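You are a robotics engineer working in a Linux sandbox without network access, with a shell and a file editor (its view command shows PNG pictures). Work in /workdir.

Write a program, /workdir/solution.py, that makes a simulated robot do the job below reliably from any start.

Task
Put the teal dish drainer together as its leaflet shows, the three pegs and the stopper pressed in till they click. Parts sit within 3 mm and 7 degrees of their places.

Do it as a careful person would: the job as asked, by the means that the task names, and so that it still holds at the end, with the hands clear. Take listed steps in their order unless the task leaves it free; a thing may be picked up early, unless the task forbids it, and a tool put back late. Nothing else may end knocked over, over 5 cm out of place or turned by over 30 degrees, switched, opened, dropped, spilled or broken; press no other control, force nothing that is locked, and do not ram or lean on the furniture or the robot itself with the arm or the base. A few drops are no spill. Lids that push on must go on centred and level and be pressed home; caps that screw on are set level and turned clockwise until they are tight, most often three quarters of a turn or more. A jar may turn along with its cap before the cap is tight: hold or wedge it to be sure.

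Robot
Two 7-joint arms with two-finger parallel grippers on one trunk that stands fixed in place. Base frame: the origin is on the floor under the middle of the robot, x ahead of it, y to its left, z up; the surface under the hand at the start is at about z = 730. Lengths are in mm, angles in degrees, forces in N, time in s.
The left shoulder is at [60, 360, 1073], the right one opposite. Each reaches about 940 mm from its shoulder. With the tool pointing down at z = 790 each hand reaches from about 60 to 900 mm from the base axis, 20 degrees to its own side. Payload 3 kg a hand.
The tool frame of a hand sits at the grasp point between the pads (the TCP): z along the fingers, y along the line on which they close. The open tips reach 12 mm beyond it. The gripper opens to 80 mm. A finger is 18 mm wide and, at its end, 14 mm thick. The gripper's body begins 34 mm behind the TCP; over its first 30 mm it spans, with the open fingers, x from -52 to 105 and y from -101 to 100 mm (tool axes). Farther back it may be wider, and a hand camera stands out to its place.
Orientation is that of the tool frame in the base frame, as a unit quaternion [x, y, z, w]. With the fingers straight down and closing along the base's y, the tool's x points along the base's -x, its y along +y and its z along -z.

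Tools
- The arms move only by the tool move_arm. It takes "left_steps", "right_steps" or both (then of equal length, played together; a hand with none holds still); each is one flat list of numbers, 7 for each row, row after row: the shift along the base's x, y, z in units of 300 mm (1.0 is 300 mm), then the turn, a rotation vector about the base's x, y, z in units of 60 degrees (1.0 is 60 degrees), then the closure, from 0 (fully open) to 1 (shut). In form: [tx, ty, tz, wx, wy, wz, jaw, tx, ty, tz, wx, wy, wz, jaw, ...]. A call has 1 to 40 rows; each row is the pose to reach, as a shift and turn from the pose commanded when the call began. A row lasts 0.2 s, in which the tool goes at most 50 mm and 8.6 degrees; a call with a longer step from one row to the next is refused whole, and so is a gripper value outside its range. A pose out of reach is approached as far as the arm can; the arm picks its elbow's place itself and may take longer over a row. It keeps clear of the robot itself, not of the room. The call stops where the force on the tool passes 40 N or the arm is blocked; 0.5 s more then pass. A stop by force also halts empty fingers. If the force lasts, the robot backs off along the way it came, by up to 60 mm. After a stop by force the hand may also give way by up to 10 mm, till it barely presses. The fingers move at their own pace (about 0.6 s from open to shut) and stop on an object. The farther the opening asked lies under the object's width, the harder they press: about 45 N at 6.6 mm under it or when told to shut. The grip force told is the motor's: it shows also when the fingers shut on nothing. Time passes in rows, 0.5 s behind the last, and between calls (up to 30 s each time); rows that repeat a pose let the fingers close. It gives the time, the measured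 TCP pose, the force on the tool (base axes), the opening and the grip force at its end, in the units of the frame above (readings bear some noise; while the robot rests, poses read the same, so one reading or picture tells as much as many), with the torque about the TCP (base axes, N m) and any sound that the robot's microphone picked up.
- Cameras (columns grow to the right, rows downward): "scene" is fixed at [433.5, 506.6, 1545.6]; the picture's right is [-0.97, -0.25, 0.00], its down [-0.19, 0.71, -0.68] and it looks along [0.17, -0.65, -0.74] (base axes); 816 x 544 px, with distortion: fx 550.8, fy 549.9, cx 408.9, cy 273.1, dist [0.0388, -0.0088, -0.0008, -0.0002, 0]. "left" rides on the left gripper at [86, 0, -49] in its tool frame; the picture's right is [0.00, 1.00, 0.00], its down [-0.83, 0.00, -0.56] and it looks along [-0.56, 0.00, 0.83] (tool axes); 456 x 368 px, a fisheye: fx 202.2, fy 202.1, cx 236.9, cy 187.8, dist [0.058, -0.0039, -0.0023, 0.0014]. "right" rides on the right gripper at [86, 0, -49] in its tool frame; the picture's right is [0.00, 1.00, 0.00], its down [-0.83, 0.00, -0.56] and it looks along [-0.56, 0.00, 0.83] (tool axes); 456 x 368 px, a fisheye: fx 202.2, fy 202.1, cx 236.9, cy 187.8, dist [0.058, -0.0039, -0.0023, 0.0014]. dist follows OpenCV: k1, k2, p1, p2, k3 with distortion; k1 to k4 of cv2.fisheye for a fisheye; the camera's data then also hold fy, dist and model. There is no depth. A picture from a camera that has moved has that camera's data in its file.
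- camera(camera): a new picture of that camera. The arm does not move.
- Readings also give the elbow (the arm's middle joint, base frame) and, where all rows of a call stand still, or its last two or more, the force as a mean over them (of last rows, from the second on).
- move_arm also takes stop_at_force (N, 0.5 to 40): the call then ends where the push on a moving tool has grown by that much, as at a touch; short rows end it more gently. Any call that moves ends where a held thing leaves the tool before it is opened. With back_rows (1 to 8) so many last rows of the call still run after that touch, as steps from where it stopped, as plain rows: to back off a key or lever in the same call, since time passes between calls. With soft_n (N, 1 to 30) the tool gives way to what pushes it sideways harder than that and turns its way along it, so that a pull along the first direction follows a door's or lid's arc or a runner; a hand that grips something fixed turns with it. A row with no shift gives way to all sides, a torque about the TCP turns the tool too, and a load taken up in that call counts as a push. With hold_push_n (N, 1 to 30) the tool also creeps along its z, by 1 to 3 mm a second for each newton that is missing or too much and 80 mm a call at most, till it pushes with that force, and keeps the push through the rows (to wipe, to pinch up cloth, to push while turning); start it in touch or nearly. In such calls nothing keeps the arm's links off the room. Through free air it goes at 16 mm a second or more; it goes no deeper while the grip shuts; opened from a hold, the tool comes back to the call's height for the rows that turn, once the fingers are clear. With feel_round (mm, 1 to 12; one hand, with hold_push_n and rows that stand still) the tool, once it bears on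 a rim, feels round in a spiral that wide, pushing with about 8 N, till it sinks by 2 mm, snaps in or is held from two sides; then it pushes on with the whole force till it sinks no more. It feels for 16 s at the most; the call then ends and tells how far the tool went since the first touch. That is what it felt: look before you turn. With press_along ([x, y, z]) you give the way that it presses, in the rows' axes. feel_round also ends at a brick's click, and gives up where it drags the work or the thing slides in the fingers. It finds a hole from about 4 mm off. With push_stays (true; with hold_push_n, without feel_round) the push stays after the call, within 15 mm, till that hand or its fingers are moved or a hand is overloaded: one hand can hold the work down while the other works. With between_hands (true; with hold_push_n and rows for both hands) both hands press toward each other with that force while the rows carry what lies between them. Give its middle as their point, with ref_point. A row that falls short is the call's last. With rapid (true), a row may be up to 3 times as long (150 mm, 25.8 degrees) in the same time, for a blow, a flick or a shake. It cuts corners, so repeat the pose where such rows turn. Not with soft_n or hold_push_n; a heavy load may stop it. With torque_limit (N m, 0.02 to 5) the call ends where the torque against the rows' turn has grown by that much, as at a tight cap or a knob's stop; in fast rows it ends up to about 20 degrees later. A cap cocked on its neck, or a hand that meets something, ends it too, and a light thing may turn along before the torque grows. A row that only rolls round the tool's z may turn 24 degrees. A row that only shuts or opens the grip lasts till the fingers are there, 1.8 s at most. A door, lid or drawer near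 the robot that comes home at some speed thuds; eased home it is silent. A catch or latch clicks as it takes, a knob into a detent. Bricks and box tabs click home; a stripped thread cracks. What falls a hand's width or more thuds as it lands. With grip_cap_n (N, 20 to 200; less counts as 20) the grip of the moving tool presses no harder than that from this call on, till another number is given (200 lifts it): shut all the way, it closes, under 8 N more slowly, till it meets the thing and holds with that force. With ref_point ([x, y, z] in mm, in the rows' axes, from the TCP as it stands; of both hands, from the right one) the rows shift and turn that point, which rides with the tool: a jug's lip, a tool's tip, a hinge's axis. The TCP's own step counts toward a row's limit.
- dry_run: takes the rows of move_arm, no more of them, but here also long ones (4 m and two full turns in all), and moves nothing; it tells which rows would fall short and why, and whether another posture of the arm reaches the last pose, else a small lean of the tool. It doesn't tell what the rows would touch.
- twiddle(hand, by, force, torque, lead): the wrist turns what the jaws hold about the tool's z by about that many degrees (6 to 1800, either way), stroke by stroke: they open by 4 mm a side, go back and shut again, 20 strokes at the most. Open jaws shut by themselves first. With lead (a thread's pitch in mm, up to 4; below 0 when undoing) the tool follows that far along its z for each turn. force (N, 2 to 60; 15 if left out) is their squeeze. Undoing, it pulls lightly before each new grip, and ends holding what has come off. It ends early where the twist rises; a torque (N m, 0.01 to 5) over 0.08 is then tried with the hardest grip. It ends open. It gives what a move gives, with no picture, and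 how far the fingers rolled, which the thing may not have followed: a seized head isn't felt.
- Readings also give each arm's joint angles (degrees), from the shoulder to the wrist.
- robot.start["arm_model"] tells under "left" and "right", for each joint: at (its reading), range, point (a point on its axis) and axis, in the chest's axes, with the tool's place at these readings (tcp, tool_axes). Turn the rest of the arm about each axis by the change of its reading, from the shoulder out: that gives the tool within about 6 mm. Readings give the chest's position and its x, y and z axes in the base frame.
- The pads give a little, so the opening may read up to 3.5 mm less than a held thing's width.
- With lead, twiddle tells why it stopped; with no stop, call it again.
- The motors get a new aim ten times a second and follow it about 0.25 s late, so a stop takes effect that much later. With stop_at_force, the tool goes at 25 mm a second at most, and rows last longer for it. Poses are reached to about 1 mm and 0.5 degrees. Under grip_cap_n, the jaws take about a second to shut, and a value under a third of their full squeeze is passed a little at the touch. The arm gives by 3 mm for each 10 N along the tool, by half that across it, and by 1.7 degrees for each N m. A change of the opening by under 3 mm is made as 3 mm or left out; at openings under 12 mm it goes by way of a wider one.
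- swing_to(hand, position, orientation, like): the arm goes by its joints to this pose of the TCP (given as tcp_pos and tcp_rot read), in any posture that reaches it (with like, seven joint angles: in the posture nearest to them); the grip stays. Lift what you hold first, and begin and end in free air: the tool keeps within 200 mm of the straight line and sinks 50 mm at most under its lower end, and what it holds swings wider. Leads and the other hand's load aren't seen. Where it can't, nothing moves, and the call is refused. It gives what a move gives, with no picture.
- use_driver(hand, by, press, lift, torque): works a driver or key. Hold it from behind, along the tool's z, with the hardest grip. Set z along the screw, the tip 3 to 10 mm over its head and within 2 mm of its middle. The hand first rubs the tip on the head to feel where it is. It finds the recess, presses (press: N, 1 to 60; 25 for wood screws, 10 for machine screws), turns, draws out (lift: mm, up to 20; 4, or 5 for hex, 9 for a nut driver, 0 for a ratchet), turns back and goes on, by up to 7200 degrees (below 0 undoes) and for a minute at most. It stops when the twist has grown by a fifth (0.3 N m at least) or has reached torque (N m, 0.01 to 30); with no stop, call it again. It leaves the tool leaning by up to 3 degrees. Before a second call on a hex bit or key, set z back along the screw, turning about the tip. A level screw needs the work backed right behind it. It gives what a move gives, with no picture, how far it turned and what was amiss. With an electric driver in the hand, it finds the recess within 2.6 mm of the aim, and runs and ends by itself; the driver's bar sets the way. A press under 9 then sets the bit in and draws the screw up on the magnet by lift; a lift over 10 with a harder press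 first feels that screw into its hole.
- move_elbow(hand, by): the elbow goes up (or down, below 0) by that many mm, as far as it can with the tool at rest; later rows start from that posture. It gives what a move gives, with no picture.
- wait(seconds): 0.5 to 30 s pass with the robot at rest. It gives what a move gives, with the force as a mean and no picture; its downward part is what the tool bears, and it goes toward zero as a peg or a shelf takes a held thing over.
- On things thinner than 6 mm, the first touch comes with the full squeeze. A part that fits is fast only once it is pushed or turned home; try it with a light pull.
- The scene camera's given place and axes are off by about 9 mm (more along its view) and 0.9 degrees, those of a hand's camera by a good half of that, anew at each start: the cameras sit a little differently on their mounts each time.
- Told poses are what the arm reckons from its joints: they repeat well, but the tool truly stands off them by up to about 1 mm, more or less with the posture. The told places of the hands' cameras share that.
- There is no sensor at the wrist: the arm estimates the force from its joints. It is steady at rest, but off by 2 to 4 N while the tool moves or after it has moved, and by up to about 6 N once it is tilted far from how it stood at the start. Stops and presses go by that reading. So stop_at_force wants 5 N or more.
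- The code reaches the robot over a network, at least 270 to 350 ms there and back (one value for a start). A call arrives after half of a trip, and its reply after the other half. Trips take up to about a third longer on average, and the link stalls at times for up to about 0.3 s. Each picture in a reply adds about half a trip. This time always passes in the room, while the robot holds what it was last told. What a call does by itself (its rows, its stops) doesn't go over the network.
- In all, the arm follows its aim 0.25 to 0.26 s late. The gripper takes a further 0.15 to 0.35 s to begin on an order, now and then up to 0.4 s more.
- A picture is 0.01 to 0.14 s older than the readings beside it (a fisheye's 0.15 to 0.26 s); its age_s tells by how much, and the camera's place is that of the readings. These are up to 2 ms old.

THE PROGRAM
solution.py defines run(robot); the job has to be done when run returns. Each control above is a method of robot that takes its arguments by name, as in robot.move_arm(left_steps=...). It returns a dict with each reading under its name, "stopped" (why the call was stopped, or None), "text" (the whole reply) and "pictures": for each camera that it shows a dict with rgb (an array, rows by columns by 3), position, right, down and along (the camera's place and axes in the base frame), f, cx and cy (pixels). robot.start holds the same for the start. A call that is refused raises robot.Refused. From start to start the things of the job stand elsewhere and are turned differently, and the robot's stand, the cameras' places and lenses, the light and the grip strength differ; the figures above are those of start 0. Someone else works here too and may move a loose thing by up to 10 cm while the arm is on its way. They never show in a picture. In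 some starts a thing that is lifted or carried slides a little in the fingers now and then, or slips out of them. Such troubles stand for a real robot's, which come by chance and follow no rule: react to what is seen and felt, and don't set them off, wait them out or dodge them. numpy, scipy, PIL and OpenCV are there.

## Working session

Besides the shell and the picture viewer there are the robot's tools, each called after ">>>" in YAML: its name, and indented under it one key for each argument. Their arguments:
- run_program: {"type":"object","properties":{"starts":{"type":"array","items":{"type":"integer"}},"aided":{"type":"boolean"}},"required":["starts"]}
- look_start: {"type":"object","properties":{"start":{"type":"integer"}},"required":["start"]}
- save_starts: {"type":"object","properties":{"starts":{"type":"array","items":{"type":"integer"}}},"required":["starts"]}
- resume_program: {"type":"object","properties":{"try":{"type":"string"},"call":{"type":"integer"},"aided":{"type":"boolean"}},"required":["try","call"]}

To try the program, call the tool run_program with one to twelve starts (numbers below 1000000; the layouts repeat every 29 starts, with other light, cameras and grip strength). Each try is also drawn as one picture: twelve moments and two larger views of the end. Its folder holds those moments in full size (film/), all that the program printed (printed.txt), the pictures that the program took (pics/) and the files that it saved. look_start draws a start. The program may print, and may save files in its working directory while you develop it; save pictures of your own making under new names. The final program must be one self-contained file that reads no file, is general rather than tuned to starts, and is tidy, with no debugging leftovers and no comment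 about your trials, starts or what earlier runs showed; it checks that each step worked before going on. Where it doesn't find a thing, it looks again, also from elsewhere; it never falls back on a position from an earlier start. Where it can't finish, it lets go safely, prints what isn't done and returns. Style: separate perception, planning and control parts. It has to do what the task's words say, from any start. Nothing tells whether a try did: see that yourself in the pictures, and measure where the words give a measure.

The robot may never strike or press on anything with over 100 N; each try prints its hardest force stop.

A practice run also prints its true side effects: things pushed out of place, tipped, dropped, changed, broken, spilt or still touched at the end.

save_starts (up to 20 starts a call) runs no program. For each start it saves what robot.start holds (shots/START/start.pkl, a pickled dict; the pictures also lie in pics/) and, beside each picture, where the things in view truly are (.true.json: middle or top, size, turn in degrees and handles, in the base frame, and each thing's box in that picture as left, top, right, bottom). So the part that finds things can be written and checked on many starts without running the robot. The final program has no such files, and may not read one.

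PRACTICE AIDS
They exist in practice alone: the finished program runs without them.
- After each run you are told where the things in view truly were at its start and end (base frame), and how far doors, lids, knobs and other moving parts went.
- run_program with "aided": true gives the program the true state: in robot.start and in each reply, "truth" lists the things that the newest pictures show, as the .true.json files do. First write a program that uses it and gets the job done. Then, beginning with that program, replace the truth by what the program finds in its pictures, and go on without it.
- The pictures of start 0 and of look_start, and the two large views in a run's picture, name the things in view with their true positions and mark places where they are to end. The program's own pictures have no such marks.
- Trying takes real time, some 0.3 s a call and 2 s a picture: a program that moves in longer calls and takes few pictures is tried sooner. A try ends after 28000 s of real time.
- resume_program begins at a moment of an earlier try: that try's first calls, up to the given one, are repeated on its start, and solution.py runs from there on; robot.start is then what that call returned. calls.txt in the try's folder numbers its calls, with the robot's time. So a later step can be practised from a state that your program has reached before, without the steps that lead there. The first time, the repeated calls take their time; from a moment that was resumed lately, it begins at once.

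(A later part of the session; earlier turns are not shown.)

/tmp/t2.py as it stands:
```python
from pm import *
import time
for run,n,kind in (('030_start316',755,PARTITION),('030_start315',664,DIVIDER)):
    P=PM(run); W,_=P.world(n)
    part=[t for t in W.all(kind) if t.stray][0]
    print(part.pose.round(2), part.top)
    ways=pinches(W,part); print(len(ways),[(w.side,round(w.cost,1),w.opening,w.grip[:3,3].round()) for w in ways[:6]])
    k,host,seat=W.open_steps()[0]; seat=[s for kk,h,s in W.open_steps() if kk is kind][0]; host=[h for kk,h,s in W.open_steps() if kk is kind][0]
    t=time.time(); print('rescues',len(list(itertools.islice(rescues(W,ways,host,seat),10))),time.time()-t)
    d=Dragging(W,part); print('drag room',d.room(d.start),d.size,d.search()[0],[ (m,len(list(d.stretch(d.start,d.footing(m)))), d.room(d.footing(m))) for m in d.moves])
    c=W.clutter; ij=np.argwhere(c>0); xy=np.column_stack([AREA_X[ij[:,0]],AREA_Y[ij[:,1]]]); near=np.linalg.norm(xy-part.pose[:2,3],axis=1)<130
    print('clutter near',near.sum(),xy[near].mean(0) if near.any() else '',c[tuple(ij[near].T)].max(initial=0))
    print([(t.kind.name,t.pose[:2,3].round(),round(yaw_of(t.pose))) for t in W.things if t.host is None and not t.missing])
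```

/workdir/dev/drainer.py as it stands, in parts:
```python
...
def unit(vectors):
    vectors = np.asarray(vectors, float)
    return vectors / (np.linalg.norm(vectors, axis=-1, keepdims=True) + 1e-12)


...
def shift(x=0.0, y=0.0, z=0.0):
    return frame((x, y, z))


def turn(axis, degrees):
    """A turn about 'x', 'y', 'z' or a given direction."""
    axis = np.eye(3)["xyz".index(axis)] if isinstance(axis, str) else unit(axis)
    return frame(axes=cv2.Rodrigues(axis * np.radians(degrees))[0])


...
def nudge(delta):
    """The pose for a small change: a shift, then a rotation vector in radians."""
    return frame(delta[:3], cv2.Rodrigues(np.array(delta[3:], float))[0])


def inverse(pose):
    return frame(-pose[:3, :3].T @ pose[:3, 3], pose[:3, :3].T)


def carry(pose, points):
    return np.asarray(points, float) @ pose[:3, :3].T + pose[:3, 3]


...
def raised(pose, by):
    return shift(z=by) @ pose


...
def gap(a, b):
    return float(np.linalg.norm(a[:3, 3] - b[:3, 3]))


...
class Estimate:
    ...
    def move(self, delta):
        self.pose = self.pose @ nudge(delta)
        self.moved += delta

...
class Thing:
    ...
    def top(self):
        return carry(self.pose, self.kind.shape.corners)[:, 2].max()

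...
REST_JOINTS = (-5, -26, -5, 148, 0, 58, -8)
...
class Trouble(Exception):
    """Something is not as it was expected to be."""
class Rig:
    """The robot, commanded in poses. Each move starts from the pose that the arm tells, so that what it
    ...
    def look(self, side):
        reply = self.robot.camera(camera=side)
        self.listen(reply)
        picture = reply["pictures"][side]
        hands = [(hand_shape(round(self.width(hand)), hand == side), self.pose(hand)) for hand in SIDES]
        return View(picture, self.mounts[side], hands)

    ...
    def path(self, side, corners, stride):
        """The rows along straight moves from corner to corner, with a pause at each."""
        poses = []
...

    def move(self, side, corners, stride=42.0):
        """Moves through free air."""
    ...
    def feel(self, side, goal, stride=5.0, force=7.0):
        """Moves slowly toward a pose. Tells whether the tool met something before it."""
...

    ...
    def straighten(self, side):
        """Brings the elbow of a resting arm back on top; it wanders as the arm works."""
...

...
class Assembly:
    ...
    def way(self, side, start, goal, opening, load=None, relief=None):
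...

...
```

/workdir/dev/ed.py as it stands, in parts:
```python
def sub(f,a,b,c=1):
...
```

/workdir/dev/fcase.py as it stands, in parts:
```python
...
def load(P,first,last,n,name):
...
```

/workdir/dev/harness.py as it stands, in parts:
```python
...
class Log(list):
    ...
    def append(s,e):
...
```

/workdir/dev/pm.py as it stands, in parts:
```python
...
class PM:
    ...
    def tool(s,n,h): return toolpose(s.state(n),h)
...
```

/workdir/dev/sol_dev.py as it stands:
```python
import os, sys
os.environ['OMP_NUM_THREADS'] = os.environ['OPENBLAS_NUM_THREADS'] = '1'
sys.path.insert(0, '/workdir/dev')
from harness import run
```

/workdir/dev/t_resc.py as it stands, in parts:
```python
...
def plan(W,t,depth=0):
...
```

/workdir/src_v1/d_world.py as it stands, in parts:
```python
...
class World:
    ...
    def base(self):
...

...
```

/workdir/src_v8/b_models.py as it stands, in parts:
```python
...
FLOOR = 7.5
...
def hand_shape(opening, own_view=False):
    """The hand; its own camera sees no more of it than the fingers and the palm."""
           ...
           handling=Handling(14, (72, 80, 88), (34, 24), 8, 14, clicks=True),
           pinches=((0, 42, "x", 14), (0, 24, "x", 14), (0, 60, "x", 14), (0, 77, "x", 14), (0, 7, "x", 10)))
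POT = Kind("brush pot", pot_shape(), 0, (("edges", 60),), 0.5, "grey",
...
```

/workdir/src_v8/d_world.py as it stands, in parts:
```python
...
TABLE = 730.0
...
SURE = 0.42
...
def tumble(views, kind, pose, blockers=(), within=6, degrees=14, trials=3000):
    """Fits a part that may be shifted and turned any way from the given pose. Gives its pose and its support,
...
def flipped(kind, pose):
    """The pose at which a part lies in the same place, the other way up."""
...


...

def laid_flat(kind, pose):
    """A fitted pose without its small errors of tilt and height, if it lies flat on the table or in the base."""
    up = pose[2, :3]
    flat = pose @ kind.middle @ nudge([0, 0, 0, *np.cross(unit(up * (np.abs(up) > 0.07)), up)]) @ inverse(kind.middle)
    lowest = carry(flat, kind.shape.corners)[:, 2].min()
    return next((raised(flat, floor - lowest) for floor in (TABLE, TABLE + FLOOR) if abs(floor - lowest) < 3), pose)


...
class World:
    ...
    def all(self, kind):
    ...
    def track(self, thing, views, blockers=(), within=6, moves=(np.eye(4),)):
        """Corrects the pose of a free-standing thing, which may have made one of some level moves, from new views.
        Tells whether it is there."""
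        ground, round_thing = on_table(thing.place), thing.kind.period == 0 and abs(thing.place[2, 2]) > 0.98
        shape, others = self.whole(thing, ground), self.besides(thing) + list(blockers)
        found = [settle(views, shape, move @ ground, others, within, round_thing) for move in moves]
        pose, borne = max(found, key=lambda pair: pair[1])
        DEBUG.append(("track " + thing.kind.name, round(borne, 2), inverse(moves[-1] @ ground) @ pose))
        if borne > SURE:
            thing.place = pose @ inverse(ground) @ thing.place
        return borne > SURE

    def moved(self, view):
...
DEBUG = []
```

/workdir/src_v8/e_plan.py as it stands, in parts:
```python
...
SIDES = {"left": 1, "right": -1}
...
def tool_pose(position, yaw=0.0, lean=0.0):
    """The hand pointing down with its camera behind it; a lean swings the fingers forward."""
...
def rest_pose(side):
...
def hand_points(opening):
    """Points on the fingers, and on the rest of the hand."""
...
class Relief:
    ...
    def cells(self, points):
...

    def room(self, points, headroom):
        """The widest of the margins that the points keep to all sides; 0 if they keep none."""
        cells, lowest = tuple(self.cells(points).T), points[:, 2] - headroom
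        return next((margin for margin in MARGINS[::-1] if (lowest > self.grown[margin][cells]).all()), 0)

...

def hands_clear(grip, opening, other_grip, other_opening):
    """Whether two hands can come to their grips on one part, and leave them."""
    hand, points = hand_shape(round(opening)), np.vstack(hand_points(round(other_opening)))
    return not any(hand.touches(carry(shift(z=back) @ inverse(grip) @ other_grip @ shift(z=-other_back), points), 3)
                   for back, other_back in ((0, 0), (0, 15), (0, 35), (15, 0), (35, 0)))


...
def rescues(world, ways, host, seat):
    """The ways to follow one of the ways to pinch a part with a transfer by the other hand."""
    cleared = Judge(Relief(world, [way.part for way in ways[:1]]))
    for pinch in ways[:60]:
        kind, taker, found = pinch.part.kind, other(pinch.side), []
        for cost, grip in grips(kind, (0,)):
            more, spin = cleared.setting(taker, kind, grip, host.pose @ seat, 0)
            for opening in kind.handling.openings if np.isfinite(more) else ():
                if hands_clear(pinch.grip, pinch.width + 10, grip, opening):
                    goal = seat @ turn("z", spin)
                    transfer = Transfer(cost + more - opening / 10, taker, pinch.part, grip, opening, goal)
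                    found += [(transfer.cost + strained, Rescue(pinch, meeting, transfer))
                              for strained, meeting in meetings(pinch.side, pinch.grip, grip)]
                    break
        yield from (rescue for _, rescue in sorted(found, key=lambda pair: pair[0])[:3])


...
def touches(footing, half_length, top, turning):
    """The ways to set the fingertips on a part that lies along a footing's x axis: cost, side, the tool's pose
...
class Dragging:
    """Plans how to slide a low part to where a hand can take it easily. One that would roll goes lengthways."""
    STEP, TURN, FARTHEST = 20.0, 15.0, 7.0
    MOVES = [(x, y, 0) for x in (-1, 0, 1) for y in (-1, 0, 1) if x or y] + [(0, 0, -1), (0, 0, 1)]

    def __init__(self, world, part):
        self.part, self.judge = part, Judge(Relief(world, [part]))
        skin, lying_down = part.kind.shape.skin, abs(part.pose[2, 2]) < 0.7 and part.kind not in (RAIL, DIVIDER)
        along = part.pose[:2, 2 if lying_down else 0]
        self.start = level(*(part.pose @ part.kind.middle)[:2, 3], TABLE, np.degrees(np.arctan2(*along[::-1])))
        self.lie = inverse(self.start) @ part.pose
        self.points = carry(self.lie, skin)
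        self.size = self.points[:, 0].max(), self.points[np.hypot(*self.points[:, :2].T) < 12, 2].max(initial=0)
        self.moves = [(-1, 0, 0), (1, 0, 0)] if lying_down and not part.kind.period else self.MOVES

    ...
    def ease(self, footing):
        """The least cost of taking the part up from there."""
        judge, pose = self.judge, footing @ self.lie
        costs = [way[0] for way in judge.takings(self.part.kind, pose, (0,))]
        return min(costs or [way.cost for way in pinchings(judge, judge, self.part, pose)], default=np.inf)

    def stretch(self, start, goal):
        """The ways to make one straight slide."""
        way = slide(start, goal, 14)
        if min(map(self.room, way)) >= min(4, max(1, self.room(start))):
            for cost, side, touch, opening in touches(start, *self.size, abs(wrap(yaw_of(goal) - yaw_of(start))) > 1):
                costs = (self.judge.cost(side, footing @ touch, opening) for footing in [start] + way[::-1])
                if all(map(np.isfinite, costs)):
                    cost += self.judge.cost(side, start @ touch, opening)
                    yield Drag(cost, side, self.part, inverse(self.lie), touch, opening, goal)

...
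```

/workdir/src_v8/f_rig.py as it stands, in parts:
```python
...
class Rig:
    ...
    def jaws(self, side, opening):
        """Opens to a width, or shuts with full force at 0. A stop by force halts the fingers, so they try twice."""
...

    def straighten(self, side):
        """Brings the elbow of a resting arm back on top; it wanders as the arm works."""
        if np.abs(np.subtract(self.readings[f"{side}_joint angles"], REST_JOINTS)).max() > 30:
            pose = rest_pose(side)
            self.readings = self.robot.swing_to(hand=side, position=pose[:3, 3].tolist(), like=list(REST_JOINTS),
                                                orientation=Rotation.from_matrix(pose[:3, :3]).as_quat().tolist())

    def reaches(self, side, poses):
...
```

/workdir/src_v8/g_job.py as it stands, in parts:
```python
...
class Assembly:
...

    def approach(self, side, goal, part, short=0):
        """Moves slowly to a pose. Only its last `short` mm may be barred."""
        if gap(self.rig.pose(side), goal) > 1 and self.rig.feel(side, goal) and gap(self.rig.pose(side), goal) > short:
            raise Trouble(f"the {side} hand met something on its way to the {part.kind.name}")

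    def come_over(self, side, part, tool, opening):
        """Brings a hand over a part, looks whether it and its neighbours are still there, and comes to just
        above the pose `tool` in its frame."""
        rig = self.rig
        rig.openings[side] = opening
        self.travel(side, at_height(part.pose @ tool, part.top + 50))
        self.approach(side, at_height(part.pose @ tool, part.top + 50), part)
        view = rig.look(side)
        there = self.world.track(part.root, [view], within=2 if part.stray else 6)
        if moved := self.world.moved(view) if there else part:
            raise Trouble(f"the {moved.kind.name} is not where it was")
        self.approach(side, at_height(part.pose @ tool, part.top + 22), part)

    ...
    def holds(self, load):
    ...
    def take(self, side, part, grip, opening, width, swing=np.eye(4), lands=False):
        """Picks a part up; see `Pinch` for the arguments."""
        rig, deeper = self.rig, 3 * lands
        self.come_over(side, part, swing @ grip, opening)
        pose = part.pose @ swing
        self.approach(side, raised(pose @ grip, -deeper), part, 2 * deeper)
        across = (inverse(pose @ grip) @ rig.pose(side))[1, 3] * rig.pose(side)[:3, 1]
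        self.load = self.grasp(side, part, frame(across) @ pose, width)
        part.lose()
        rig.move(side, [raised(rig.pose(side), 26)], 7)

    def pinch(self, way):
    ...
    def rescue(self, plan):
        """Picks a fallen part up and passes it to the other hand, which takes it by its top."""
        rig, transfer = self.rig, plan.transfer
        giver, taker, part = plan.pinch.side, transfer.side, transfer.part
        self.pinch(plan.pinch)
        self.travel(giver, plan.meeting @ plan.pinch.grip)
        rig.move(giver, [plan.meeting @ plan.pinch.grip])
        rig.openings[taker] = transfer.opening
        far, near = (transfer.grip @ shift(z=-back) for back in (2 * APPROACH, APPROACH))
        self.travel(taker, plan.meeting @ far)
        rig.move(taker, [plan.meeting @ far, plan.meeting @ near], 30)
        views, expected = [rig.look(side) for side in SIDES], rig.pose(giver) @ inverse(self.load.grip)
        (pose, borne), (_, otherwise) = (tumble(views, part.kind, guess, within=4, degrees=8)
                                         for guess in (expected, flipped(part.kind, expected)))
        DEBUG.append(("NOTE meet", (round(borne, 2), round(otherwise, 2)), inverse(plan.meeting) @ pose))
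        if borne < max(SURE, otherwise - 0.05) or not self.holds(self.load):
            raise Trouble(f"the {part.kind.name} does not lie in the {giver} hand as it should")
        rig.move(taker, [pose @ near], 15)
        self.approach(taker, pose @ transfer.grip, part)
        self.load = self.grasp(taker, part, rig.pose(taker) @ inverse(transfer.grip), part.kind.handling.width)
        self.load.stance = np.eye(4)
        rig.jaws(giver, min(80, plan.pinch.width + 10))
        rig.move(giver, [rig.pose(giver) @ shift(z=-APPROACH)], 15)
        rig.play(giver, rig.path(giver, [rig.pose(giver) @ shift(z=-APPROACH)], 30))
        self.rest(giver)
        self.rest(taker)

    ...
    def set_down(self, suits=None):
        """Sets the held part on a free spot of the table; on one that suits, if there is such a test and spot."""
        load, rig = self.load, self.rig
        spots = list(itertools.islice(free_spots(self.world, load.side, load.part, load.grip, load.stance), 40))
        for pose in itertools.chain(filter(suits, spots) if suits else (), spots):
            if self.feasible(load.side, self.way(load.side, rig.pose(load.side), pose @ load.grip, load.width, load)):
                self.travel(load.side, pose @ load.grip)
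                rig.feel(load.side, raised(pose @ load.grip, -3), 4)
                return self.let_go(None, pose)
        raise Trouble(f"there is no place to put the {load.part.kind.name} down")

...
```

```bash
cd /workdir && cat > /tmp/e2.py <<'EOF'
from ed import sub
sub('b_models.py','(0, 7, "x", 10)))','(0, 8, "x", 14)))')
# hands
sub('e_plan.py','''def hands_clear(grip, opening, other_grip, other_opening):
    """Whether two hands can come to their grips on one part, and leave them."""
    hand, points = hand_shape(round(opening)), np.vstack(hand_points(round(other_opening)))
    return not any(hand.touches(carry(shift(z=back) @ inverse(grip) @ other_grip @ shift(z=-other_back), points), 3)
                   for back, other_back in ((0, 0), (0, 15), (0, 35), (15, 0), (35, 0)))
''','''def hands_clear(pinch, grip, opening):
    """Whether a second hand can come to its grip on a pinched part and shut, and the first one can then leave."""
    def clear(first, second, margin=3, first_back=0, second_back=0):
        relative = shift(z=first_back) @ inverse(pinch.grip) @ grip @ shift(z=-second_back)
        return not hand_shape(round(first)).touches(carry(relative, np.vstack(hand_points(round(second)))), margin)

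    width = pinch.part.kind.handling.width
    return clear(pinch.width, width, 1.5) and all(
        clear(pinch.width, opening, second_back=back) and clear(pinch.width + 10, width, first_back=back)
        for back in (0, 15, 35))
''')
sub('e_plan.py','if hands_clear(pinch.grip, pinch.width + 10, grip, opening):','if hands_clear(pinch, grip, opening):')
# relief
sub('e_plan.py','''    def room(self, points, headroom):
        """The widest of the margins that the points keep to all sides; 0 if they keep none."""
''','''    def keep(self, points, margin, headroom):
        """Which of the points keep a margin to all sides."""
        return points[:, 2] - headroom > self.grown[margin][tuple(self.cells(points).T)]

    def room(self, points, headroom):
        """The widest of the margins that the points keep to all sides; 0 if they keep none."""
''')
sub('e_plan.py','''    """Plans how to slide a low part to where a hand can take it easily. One that would roll goes lengthways."""
''','''    """Plans how to slide a low part to where a hand can take it easily. One that would roll goes lengthways.
    One that leans on something slides along it, and ends flat on the table."""
''')
sub('e_plan.py','''        self.points = carry(self.lie, skin)
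        self.size = self.points[:, 0].max(), self.points[np.hypot(*self.points[:, :2].T) < 12, 2].max(initial=0)
''','''        self.flat_lie = set_on(part.kind, squared(part.kind, self.lie, 0.5), 0)
        points = carry(self.lie, skin)
        self.size = points[:, 0].max(), points[np.hypot(*points[:, :2].T) < 12, 2].max(initial=0)
        self.points = points[self.judge.relief.keep(carry(self.start, points), 2, -3)]
''')
sub('e_plan.py','judge, pose = self.judge, footing @ self.lie\n','judge, pose = self.judge, footing @ self.flat_lie\n')
sub('d_world.py','''def laid_flat(kind, pose):
    """A fitted pose without its small errors of tilt and height, if it lies flat on the table or in the base."""
    up = pose[2, :3]
    flat = pose @ kind.middle @ nudge([0, 0, 0, *np.cross(unit(up * (np.abs(up) > 0.07)), up)]) @ inverse(kind.middle)
    lowest = carry(flat, kind.shape.corners)[:, 2].min()
    return next((raised(flat, floor - lowest) for floor in (TABLE, TABLE + FLOOR) if abs(floor - lowest) < 3), pose)
''','''def squared(kind, pose, slope):
    """A part's pose, turned about its middle so that those of its axes are level that slope by less than so much."""
    up = pose[2, :3]
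    return pose @ kind.middle @ nudge([0, 0, 0, *np.cross(unit(up * (np.abs(up) > slope)), up)]) @ inverse(kind.middle)


def set_on(kind, pose, floor):
    return raised(pose, floor - carry(pose, kind.shape.corners)[:, 2].min())


def laid_flat(kind, pose):
    """A fitted pose without its small errors of tilt and height, if it lies flat on the table or in the base."""
    flat = squared(kind, pose, 0.07)
    laid = (set_on(kind, flat, floor) for floor in (TABLE, TABLE + FLOOR))
    return next((each for each in laid if gap(each, flat) < 3), pose)


def pinched(views, kind, tool, grip):
    """The pose of a part that was pinched with a grip and may have swivelled between the pads since. None if the
    views do not show it so, or rather the other way up."""
    fits = [(pose, borne - abs(swivel) / 400) for swivel in (0, -14, 14, -28, 28)
            for pose, borne in [tumble(views, kind, tool @ turn("y", swivel) @ inverse(grip), within=4, degrees=8)]]
    pose, borne = max(fits, key=lambda pair: pair[1])
    otherwise = tumble(views, kind, flipped(kind, pose), within=4, degrees=8)[1]
    DEBUG.append(("NOTE meet", ([round(b, 2) for _, b in fits], round(otherwise, 2)), grip @ inverse(tool) @ pose))
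    return pose if borne > max(SURE, otherwise - 0.08) else None
''')
sub('d_world.py','''        if borne > SURE:
            thing.place = pose @ inverse(ground) @ thing.place
        return borne > SURE
''','''        there = borne > SURE - 0.08 * thing.stray
        if there:
            thing.place = pose @ inverse(ground) @ thing.place
        return there
''')
sub('g_job.py','''        views, expected = [rig.look(side) for side in SIDES], rig.pose(giver) @ inverse(self.load.grip)
        (pose, borne), (_, otherwise) = (tumble(views, part.kind, guess, within=4, degrees=8)
                                         for guess in (expected, flipped(part.kind, expected)))
        DEBUG.append(("NOTE meet", (round(borne, 2), round(otherwise, 2)), inverse(plan.meeting) @ pose))
        if borne < max(SURE, otherwise - 0.05) or not self.holds(self.load):
            raise Trouble(f"the {part.kind.name} does not lie in the {giver} hand as it should")
        rig.move(taker, [pose @ near], 15)
''','''        pose = pinched([rig.look(side) for side in SIDES], part.kind, rig.pose(giver), self.load.grip)
        if pose is not None:
            self.load.grip = inverse(pose) @ rig.pose(giver)
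        if pose is None or not self.holds(self.load):
            raise Trouble(f"the {part.kind.name} does not lie in the {giver} hand as it should")
        rig.move(taker, [pose @ near], 15)
''')
sub('g_job.py','''    def approach(self, side, goal, part, short=0):
        """Moves slowly to a pose. Only its last `short` mm may be barred."""
        if gap(self.rig.pose(side), goal) > 1 and self.rig.feel(side, goal) and gap(self.rig.pose(side), goal) > short:
            raise Trouble(f"the {side} hand met something on its way to the {part.kind.name}")
''','''    def approach(self, side, goal, part):
        """Moves slowly to a pose near a part."""
        if gap(self.rig.pose(side), goal) > 1 and self.rig.feel(side, goal):
            raise Trouble(f"the {side} hand met something on its way to the {part.kind.name}")
''')
sub('g_job.py','''        rig, deeper = self.rig, 3 * lands
        self.come_over(side, part, swing @ grip, opening)
        pose = part.pose @ swing
        self.approach(side, raised(pose @ grip, -deeper), part, 2 * deeper)
''','''        rig = self.rig
        self.come_over(side, part, swing @ grip, opening)
        pose = part.pose @ swing
        self.approach(side, raised(pose @ grip, 4 * lands), part)
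        if lands:
            rig.feel(side, raised(pose @ grip, -4), 1.2, 5)
''')
sub('g_job.py','''                rig.feel(load.side, raised(pose @ load.grip, -3), 4)
''','''                if not rig.feel(load.side, raised(pose @ load.grip, 6)):
                    rig.feel(load.side, raised(pose @ load.grip, -3), 1.6, 6)
''')
EOF
./py /tmp/e2.py && python3 build.py && export OMP_NUM_THREADS=1 && ./py /tmp/t2.py 2>&1 | grep -v "^\[\|^ \["
cat > /tmp/mk.py <<'EOF'
from pm import *
import pickle
P=PM('030_start305'); A=[P.tool(n,'left') for n in (836,842,845)]
P=PM('030_start318'); B=[P.tool(n,'left') for n in (994,1001,1004)]
pickle.dump((A,B),open('/workdir/dev/poses.pkl','wb'))
EOF
./py /tmp/mk.py; cat > solution.py <<'EOF'
import sys; sys.path.insert(0,'/workdir/dev')
from drainer import *
import pickle
def run(robot):
    rig=Rig(robot); A,B=pickle.load(open('/workdir/dev/poses.pkl','rb'))
    J=lambda t: print(t,np.round(rig.readings['left_joint angles']).astype(int),np.round(rig.readings['left_tcp_pos']))
    def swing(pose,like):
        try:
            rig.readings=robot.swing_to(hand='left',position=pose[:3,3].tolist(),like=list(like),orientation=Rotation.from_matrix(pose[:3,:3]).as_quat().tolist()); J('swung'); return True
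        except robot.Refused as e: print('refused',e); return False
    for s in SIDES: rig.move(s,[rest_pose(s)]); rig.straighten(s)
    for k,(a,b,c) in enumerate((A,B,A)):
        rig.move('left',[raised(a,20)]); rig.move('left',[c],30); J('meet'); rig.move('left',[rest_pose('left')]); J('rest')
        if swing(rest_pose('left'),REST_JOINTS): continue
        out=shift(x=170)@rest_pose('left')
        if k==0: rig.move('left',[out]); J('out')
        if k==2: rig.move('left',[raised(rest_pose('left'),-70)]); swing(rest_pose('left'),REST_JOINTS)
        swing(out,(0,0,0,123,0,57,0)); rig.move('left',[rest_pose('left')]); J('back'); swing(rest_pose('left'),REST_JOINTS)
EOF
```

```text
0 []
rescues 0 0.05348086357116699
drag room 2 (np.float64(50.000001753573095), np.float64(7.107693119899729)) 15.520606692742883 [((-1, -1, 0), 0, 0), ((-1, 0, 0), 81, 2), ((-1, 1, 0), 84, 13), ((0, -1, 0), 0, 0), ((0, 1, 0), 78, 13), ((1, -1, 0), 0, 0), ((1, 0, 0), 45, 4), ((1, 1, 0), 39, 13), ((0, 0, -1), 19, 8), ((0, 0, 1), 0, 0)]
clutter near 0  0.0
0 []
rescues 0 0.05401611328125
drag room 2 (np.float64(52.000152949563976), np.float64(19.150101899404117)) inf [((-1, -1, 0), 0, 0), ((-1, 0, 0), 175, 2), ((-1, 1, 0), 0, 0), ((0, -1, 0), 0, 0), ((0, 1, 0), 0, 0), ((1, -1, 0), 0, 0), ((1, 0, 0), 0, 0), ((1, 1, 0), 0, 0), ((0, 0, -1), 0, 0), ((0, 0, 1), 0, 0)]
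clutter near 0  0.0
```

>>> run_program:
  starts: [305]
  aided: true

```text
start 305: the program ran to its end; ended at 61 s after 14 calls; force stops 0; side effects: none; picture: runs/031_start305/film.png
truly, at the start (base frame, mm): drainer base middle [475.0, 78.0, 740.0], turned -29.0 degrees; bamboo rail middle [772.0, 148.0, 739.0], turned 103.0 degrees; bamboo rail middle [847.0, 235.0, 739.0], turned -89.0 degrees; plate divider middle [625.0, 336.0, 778.0], turned -89.0 degrees; plate divider middle [665.0, 336.0, 778.0], turned -89.0 degrees; plate divider middle [705.0, 337.0, 778.0], turned -89.0 degrees; plate divider middle [745.0, 338.0, 778.0], turned -89.0 degrees; plate divider middle [785.0, 338.0, 778.0], turned -89.0 degrees; cutlery cup middle [597.0, -257.0, 772.0], turned 110.0 degrees; cup partition middle [691.0, -178.0, 786.0], turned -99.0 degrees; brush pot middle [708.0, -262.0, 760.0], turned -161.0 degrees; glass peg middle [830.0, 22.0, 783.0], turned -92.0 degrees; glass peg middle [828.0, -23.0, 783.0], turned -92.0 degrees; glass peg middle [826.0, -68.0, 783.0], turned -92.0 degrees; drain stopper middle [788.0, -205.0, 739.0], turned 135.0 degrees; divider block middle [705.0, 337.0, 741.0], turned -89.0 degrees
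truly, at the end (base frame, mm): drainer base middle [475.0, 78.0, 740.0], turned -29.0 degrees; bamboo rail middle [772.0, 148.0, 739.0], turned 103.0 degrees; bamboo rail middle [847.0, 235.0, 739.0], turned -89.0 degrees; plate divider middle [625.0, 336.0, 778.0], turned -89.0 degrees; plate divider middle [665.0, 336.0, 778.0], turned -89.0 degrees; plate divider middle [705.0, 337.0, 778.0], turned -89.0 degrees; plate divider middle [745.0, 338.0, 778.0], turned -89.0 degrees; plate divider middle [785.0, 338.0, 778.0], turned -89.0 degrees; cutlery cup middle [597.0, -257.0, 772.0], turned 110.0 degrees; cup partition middle [691.0, -178.0, 786.0], turned -99.0 degrees; brush pot middle [708.0, -262.0, 760.0], turned -161.0 degrees; glass peg middle [830.0, 22.0, 783.0], turned -92.0 degrees; glass peg middle [828.0, -23.0, 783.0], turned -92.0 degrees; glass peg middle [826.0, -68.0, 783.0], turned -92.0 degrees; drain stopper middle [788.0, -205.0, 739.0], turned 135.0 degrees; valve cover middle [570.0, -405.0, 749.0], turned -90.0 degrees
meet [-48  51  77 130  83  38  -3] [ 521.   -5. 1001.]
rest [-135   40  130  146  -33   66   17] [ 450.  430. 1050.]
swung [ -7 -25  -3 148  -2  58  -9] [ 450.  430. 1050.]
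meet [-44  24  83 129  19  27 -73] [ 520.  -22. 1034.]
rest [-138   38  132  146  -30   64   15] [ 450.  430. 1050.]
swung [ -7 -25  -3 148  -2  58  -9] [ 450.  430. 1050.]
meet [-50  56  79 131  78  33  -1] [ 520.   -4. 1000.]
rest [-134   40  129  146  -33   66   17] [ 450.  429. 1050.]
swung [ -7 -25  -3 148  -2  58  -9] [ 450.  430. 1050.]
```

```bash
cd /workdir && python3 - <<'EOF'
t=open('solution.py').read()
t=t.replace("    for k,(a,b,c)","""    g=tool_pose((625,336,809.5),-89); rig.openings['left']=24; rig.move('left',[raised(g,60),g],20); rig.jaws('left',0); rig.move('left',[raised(g,150)],10); print(rig.width('left'))
    for k,(a,b,c)""").replace("raised(a,20)","raised(a,90)").replace("rig.move('left',[c],30)","rig.move('left',[c],20)")
open('solution.py','w').write(t)
EOF
```

```text
(no output)
```

>>> run_program:
  starts: [305]
  aided: true

```text
start 305: the program ran to its end; ended at 62 s after 17 calls; force stops 0; side effects: dr fin0 is still touched; picture: runs/032_start305/film.png
truly, at the start (base frame, mm): drainer base middle [475.0, 78.0, 740.0], turned -29.0 degrees; bamboo rail middle [772.0, 148.0, 739.0], turned 103.0 degrees; bamboo rail middle [847.0, 235.0, 739.0], turned -89.0 degrees; plate divider middle [625.0, 336.0, 778.0], turned -89.0 degrees; plate divider middle [665.0, 336.0, 778.0], turned -89.0 degrees; plate divider middle [705.0, 337.0, 778.0], turned -89.0 degrees; plate divider middle [745.0, 338.0, 778.0], turned -89.0 degrees; plate divider middle [785.0, 338.0, 778.0], turned -89.0 degrees; cutlery cup middle [597.0, -257.0, 772.0], turned 110.0 degrees; cup partition middle [691.0, -178.0, 786.0], turned -99.0 degrees; brush pot middle [708.0, -262.0, 760.0], turned -161.0 degrees; glass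 peg middle [830.0, 22.0, 783.0], turned -92.0 degrees; glass peg middle [828.0, -23.0, 783.0], turned -92.0 degrees; glass peg middle [826.0, -68.0, 783.0], turned -92.0 degrees; drain stopper middle [788.0, -205.0, 739.0], turned 135.0 degrees; divider block middle [705.0, 337.0, 741.0], turned -89.0 degrees
truly, at the end (base frame, mm): drainer base middle [475.0, 78.0, 740.0], turned -29.0 degrees; bamboo rail middle [772.0, 148.0, 739.0], turned 103.0 degrees; bamboo rail middle [847.0, 235.0, 739.0], turned -89.0 degrees; plate divider middle [450.0, 430.0, 1019.0], turned 0.0 degrees; plate divider middle [665.0, 336.0, 778.0], turned -89.0 degrees; plate divider middle [705.0, 337.0, 778.0], turned -89.0 degrees; plate divider middle [745.0, 338.0, 778.0], turned -89.0 degrees; plate divider middle [785.0, 338.0, 778.0], turned -89.0 degrees; cutlery cup middle [597.0, -257.0, 772.0], turned 110.0 degrees; cup partition middle [691.0, -178.0, 786.0], turned -99.0 degrees; brush pot middle [708.0, -262.0, 760.0], turned -161.0 degrees; glass peg middle [830.0, 22.0, 783.0], turned -92.0 degrees; glass peg middle [828.0, -23.0, 783.0], turned -92.0 degrees; glass peg middle [826.0, -68.0, 783.0], turned -92.0 degrees; drain stopper middle [788.0, -205.0, 739.0], turned 135.0 degrees; valve cover middle [570.0, -405.0, 749.0], turned -90.0 degrees
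5.5
meet [  0  17  22 131 105  74   0] [ 521.   -5. 1001.]
rest [-14 -25   4 148   2  58 -11] [ 449.  430. 1049.]
swung [ -7 -25  -3 148  -2  58  -9] [ 450.  430. 1049.]
meet [-13   6  49 126  49  36 -92] [ 521.  -23. 1034.]
rest [-53 -33  40 147  24  62 -30] [ 449.  431. 1049.]
swung [ -7 -25  -3 148  -2  57  -9] [ 450.  430. 1050.]
meet [-32  28  57 130  96  60  -2] [ 521.   -5. 1000.]
rest [-47 -31  35 147  20  60 -26] [ 450.  430. 1050.]
swung [ -7 -25  -3 148  -1  57  -9] [ 450.  430. 1050.]
```

```bash
cd /workdir && python3 - <<'EOF'
t=open('solution.py').read()
t=t.replace("J('meet'); ","J('meet'); swing(c,(-50,56,79,131,78,33,-1) if k!=1 else (-45,27,84,129,13,26,-69)); ")
open('solution.py','w').write(t)
EOF
```

```text
(no output)
```

>>> run_program:
  starts: [305]
  aided: true

```text
start 305: the program ran to its end; ended at 81 s after 32 calls; force stops 0; side effects: dr fin0 is still touched; picture: runs/033_start305/film.png
truly, at the start (base frame, mm): drainer base middle [475.0, 78.0, 740.0], turned -29.0 degrees; bamboo rail middle [772.0, 148.0, 739.0], turned 103.0 degrees; bamboo rail middle [847.0, 235.0, 739.0], turned -89.0 degrees; plate divider middle [625.0, 336.0, 778.0], turned -89.0 degrees; plate divider middle [665.0, 336.0, 778.0], turned -89.0 degrees; plate divider middle [705.0, 337.0, 778.0], turned -89.0 degrees; plate divider middle [745.0, 338.0, 778.0], turned -89.0 degrees; plate divider middle [785.0, 338.0, 778.0], turned -89.0 degrees; cutlery cup middle [597.0, -257.0, 772.0], turned 110.0 degrees; cup partition middle [691.0, -178.0, 786.0], turned -99.0 degrees; brush pot middle [708.0, -262.0, 760.0], turned -161.0 degrees; glass peg middle [830.0, 22.0, 783.0], turned -92.0 degrees; glass peg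 middle [828.0, -23.0, 783.0], turned -92.0 degrees; glass peg middle [826.0, -68.0, 783.0], turned -92.0 degrees; drain stopper middle [788.0, -205.0, 739.0], turned 135.0 degrees; divider block middle [705.0, 337.0, 741.0], turned -89.0 degrees
truly, at the end (base frame, mm): drainer base middle [475.0, 78.0, 740.0], turned -29.0 degrees; bamboo rail middle [772.0, 148.0, 739.0], turned 103.0 degrees; bamboo rail middle [847.0, 235.0, 739.0], turned -89.0 degrees; plate divider middle [450.0, 429.0, 1018.0], turned 0.0 degrees; plate divider middle [665.0, 336.0, 778.0], turned -89.0 degrees; plate divider middle [705.0, 337.0, 778.0], turned -89.0 degrees; plate divider middle [745.0, 338.0, 778.0], turned -89.0 degrees; plate divider middle [785.0, 338.0, 778.0], turned -89.0 degrees; cutlery cup middle [597.0, -257.0, 772.0], turned 110.0 degrees; cup partition middle [691.0, -178.0, 786.0], turned -99.0 degrees; brush pot middle [708.0, -262.0, 760.0], turned -161.0 degrees; glass peg middle [830.0, 22.0, 783.0], turned -92.0 degrees; glass peg middle [828.0, -23.0, 783.0], turned -92.0 degrees; glass peg middle [826.0, -68.0, 783.0], turned -92.0 degrees; drain stopper middle [788.0, -205.0, 739.0], turned 135.0 degrees; valve cover middle [570.0, -405.0, 749.0], turned -90.0 degrees
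5.5
meet [  0  17  22 131 105  74   0] [ 522.   -4. 1000.]
swung [-49  56  79 131  79  34  -1] [ 521.   -5. 1000.]
rest [-135   40  129  146  -33   66   17] [ 450.  430. 1050.]
refused it found no way there; nothing moved
out [-78  14  75 116 -16  61   4] [ 620.  430. 1050.]
swung [ -4   4  -3 117   0  59  -7] [ 620.  430. 1050.]
back [ -6 -25  -4 148  -2  57  -8] [ 450.  430. 1050.]
swung [ -6 -25  -4 148  -2  57  -8] [ 450.  430. 1050.]
meet [-10   6  46 126  50  36 -93] [ 520.  -23. 1035.]
swung [-46  28  84 129  12  26 -68] [ 520.  -23. 1033.]
rest [-139   38  132  146  -30   64   14] [ 450.  431. 1050.]
refused it found no way there; nothing moved
refused it found no way there; nothing moved
back [-138   38  132  146  -30   65   14] [ 450.  429. 1050.]
refused it found no way there; nothing moved
meet [-121  -20  140  132  115   89    5] [ 520.   -6. 1000.]
swung [-49  56  79 131  79  34  -1] [ 520.   -5. 1000.]
rest [-135   41  129  146  -33   66   17] [ 450.  430. 1050.]
refused it found no way there; nothing moved
refused it found no way there; nothing moved
refused it found no way there; nothing moved
back [-134   40  129  146  -33   66   17] [ 450.  429. 1049.]
refused it found no way there; nothing moved
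```

```bash
cd /workdir && cat > /tmp/e3.py <<'EOF'
from ed import sub
sub('f_rig.py','''    def straighten(self, side):
        """Brings the elbow of a resting arm back on top; it wanders as the arm works."""
        if np.abs(np.subtract(self.readings[f"{side}_joint angles"], REST_JOINTS)).max() > 30:
            pose = rest_pose(side)
            self.readings = self.robot.swing_to(hand=side, position=pose[:3, 3].tolist(), like=list(REST_JOINTS),
                                                orientation=Rotation.from_matrix(pose[:3, :3]).as_quat().tolist())
''','''    def swing(self, side, pose):
        """Goes to a pose by the joints, with the elbow on top. Tells whether the robot found a way."""
        try:
            self.readings = self.robot.swing_to(hand=side, position=pose[:3, 3].tolist(), like=list(REST_JOINTS),
                                                orientation=Rotation.from_matrix(pose[:3, :3]).as_quat().tolist())
        except self.robot.Refused:
            return False
        return True

    def straighten(self, side):
        """Brings the elbow of a resting arm back on top; it wanders as the arm works. A shoulder that has turned
        over may get back only farther out, where the upper arm stands upright."""
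        wandered = np.abs(np.subtract(self.readings[f"{side}_joint angles"], REST_JOINTS)).max() > 30
        if wandered and not self.swing(side, rest_pose(side)):
            farther_out = shift(x=170) @ rest_pose(side)
            self.move(side, [farther_out])
            self.swing(side, farther_out)
            self.move(side, [rest_pose(side)])
''')
sub('e_plan.py','''        self.points = points[self.judge.relief.keep(carry(self.start, points), 2, -3)]
''','''        self.leans = not self.judge.relief.room(carry(self.start, points), -3)
        self.points = points[self.judge.relief.keep(carry(self.start, points), 4, -3)] if self.leans else points
''')
sub('e_plan.py','''>= min(4, max(1, self.room(start))):''','''>= (1 if self.leans else np.clip(self.room(start), 1, 4)):''')
EOF
./py /tmp/e3.py && python3 build.py && export OMP_NUM_THREADS=1 && ./py /tmp/t2.py 2>&1 | grep -v "^\[\|^ \["; cat dev/t_fall.py
```

```text
0 []
rescues 0 0.06125044822692871
drag room 2 (np.float64(50.000001753573095), np.float64(7.107693119899729)) 15.520606692742883 [((-1, -1, 0), 0, 0), ((-1, 0, 0), 81, 2), ((-1, 1, 0), 84, 13), ((0, -1, 0), 0, 0), ((0, 1, 0), 78, 13), ((1, -1, 0), 0, 0), ((1, 0, 0), 45, 4), ((1, 1, 0), 39, 13), ((0, 0, -1), 19, 8), ((0, 0, 1), 0, 0)]
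clutter near 0  0.0
0 []
rescues 0 0.05286216735839844
drag room 4 (np.float64(52.000152949563976), np.float64(19.150101899404117)) 17.69105024378468 [((-1, -1, 0), 0, 0), ((-1, 0, 0), 175, 2), ((-1, 1, 0), 0, 0), ((0, -1, 0), 0, 0), ((0, 1, 0), 0, 0), ((1, -1, 0), 0, 0), ((1, 0, 0), 0, 0), ((1, 1, 0), 0, 0), ((0, 0, -1), 0, 0), ((0, 0, 1), 0, 0)]
clutter near 0  0.0
"""random fallen poses: how often is there a plan?  t_fall.py seed count [kinds]"""
from t_resc import *
import collections
def advance(W,kind,n,rng):
    """builds in everything before the n-th part of this kind; gives that part and its seat"""
    for k,host,seat in W.open_steps():
        free=[p for p in W.all(k) if p.seat is None]; p=free[rng.integers(len(free))]
        if k is kind and (n:=n-1)<0: return p,host.pose@seat
        p.host,p.place,p.seat=host,seat,seat
def fall(W,p,seat,rng):
    k=p.kind; start=p.pose[:3,3].copy(); p.lose(); R=Relief(W)
    for _ in range(500):
        tip={'stopper':[90,90,180,0,60],'rail':[0,90],'brush pot':[90,90,0],'cutlery cup':[90,90,0]}.get(k.name,[90]); tip=rng.choice(tip)
        at=start+(seat[:3,3]-start)*rng.choice([0,1,rng.random(),rng.random()])+rng.normal(0,45,3)
        pose=level(at[0],at[1],0,rng.uniform(0,360))@resting(k.shape.at(turn('z',90*rng.integers(4)*(k is CUP))),tip)
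        pts=carry(pose,k.shape.skin); h=R.grown[1][tuple(R.cells(pts).T)]; z=(h-pts[:,2]).max(); pose=raised(pose,z); pts=carry(pose,k.shape.skin)
        sup=pts[pts[:,2]-h<1.5]; c=pts.mean(0)
        if z>TABLE+30 or len(sup)<1: continue
        if z>TABLE+8 and (len(sup)<4 or cv2.pointPolygonTest(cv2.convexHull(sup[:,:2].astype(np.float32)),tuple(c[:2]),True)<3): continue
        if TABLE+1<z<=TABLE+8 and np.ptp(h)>5 and h.min()<TABLE+1: continue
        p.place=pose; return True
def case(seed,kind):
    rng=np.random.default_rng(seed); W=load_world(f'worlds/{rng.integers(29)}.pkl')
    p,seat=advance(W,kind,rng.integers(len(W.all(kind))),rng); fall(W,p,seat,rng); return W,p
ALL=[STOPPER,RAIL,DIVIDER,PEG,POT,CUP,PARTITION]
if __name__=='__main__':
    for kind in [k for k in ALL if len(sys.argv)<4 or k.name[:3] in sys.argv[3:]]:
        C=collections.Counter(); bad=[]; t0=time.time()
        for seed in range(int(sys.argv[1]),int(sys.argv[1])+int(sys.argv[2])):
            W,p=case(seed,kind); tl=tilt_of(p.pose); t1=time.time(); how=plan(W,p); C[how]+=1; print(seed,how,round(time.time()-t1),end='; ',file=sys.stderr,flush=True)
            if 'X' in how: bad.append(f'{seed}:{how}/{tl:.0f}')
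        print(kind.name,dict(C),*bad,f'{time.time()-t0:.0f}s',flush=True)
```

```bash
cd /workdir && python3 - <<'EOF'
P={305:{'steps':[0],('stopper',1):1.0},316:{'steps':[5,6],('partition',1):1.9},318:{'steps':[5,6],('partition',1):0},
315:{'steps':[1,2],('divider',2):0.5},312:{'steps':[3],('peg',2):-1},317:{'steps':[3],('peg',1):0.7,('peg',4):0.9},
300:{'steps':[5,6],('partition',1):0.5},301:{'steps':[4,5],('brush pot',1):0.5,('cutlery cup',1):0.3},302:{'steps':[1],('rail',1):1.0,('rail',3):0.6}}
open('dev/drops.txt','w').write(repr(P)); open('dev/drops_034.txt','w').write(repr(P))
EOF
cp dev/sol_dev.py solution.py
```

```text
(no output)
```

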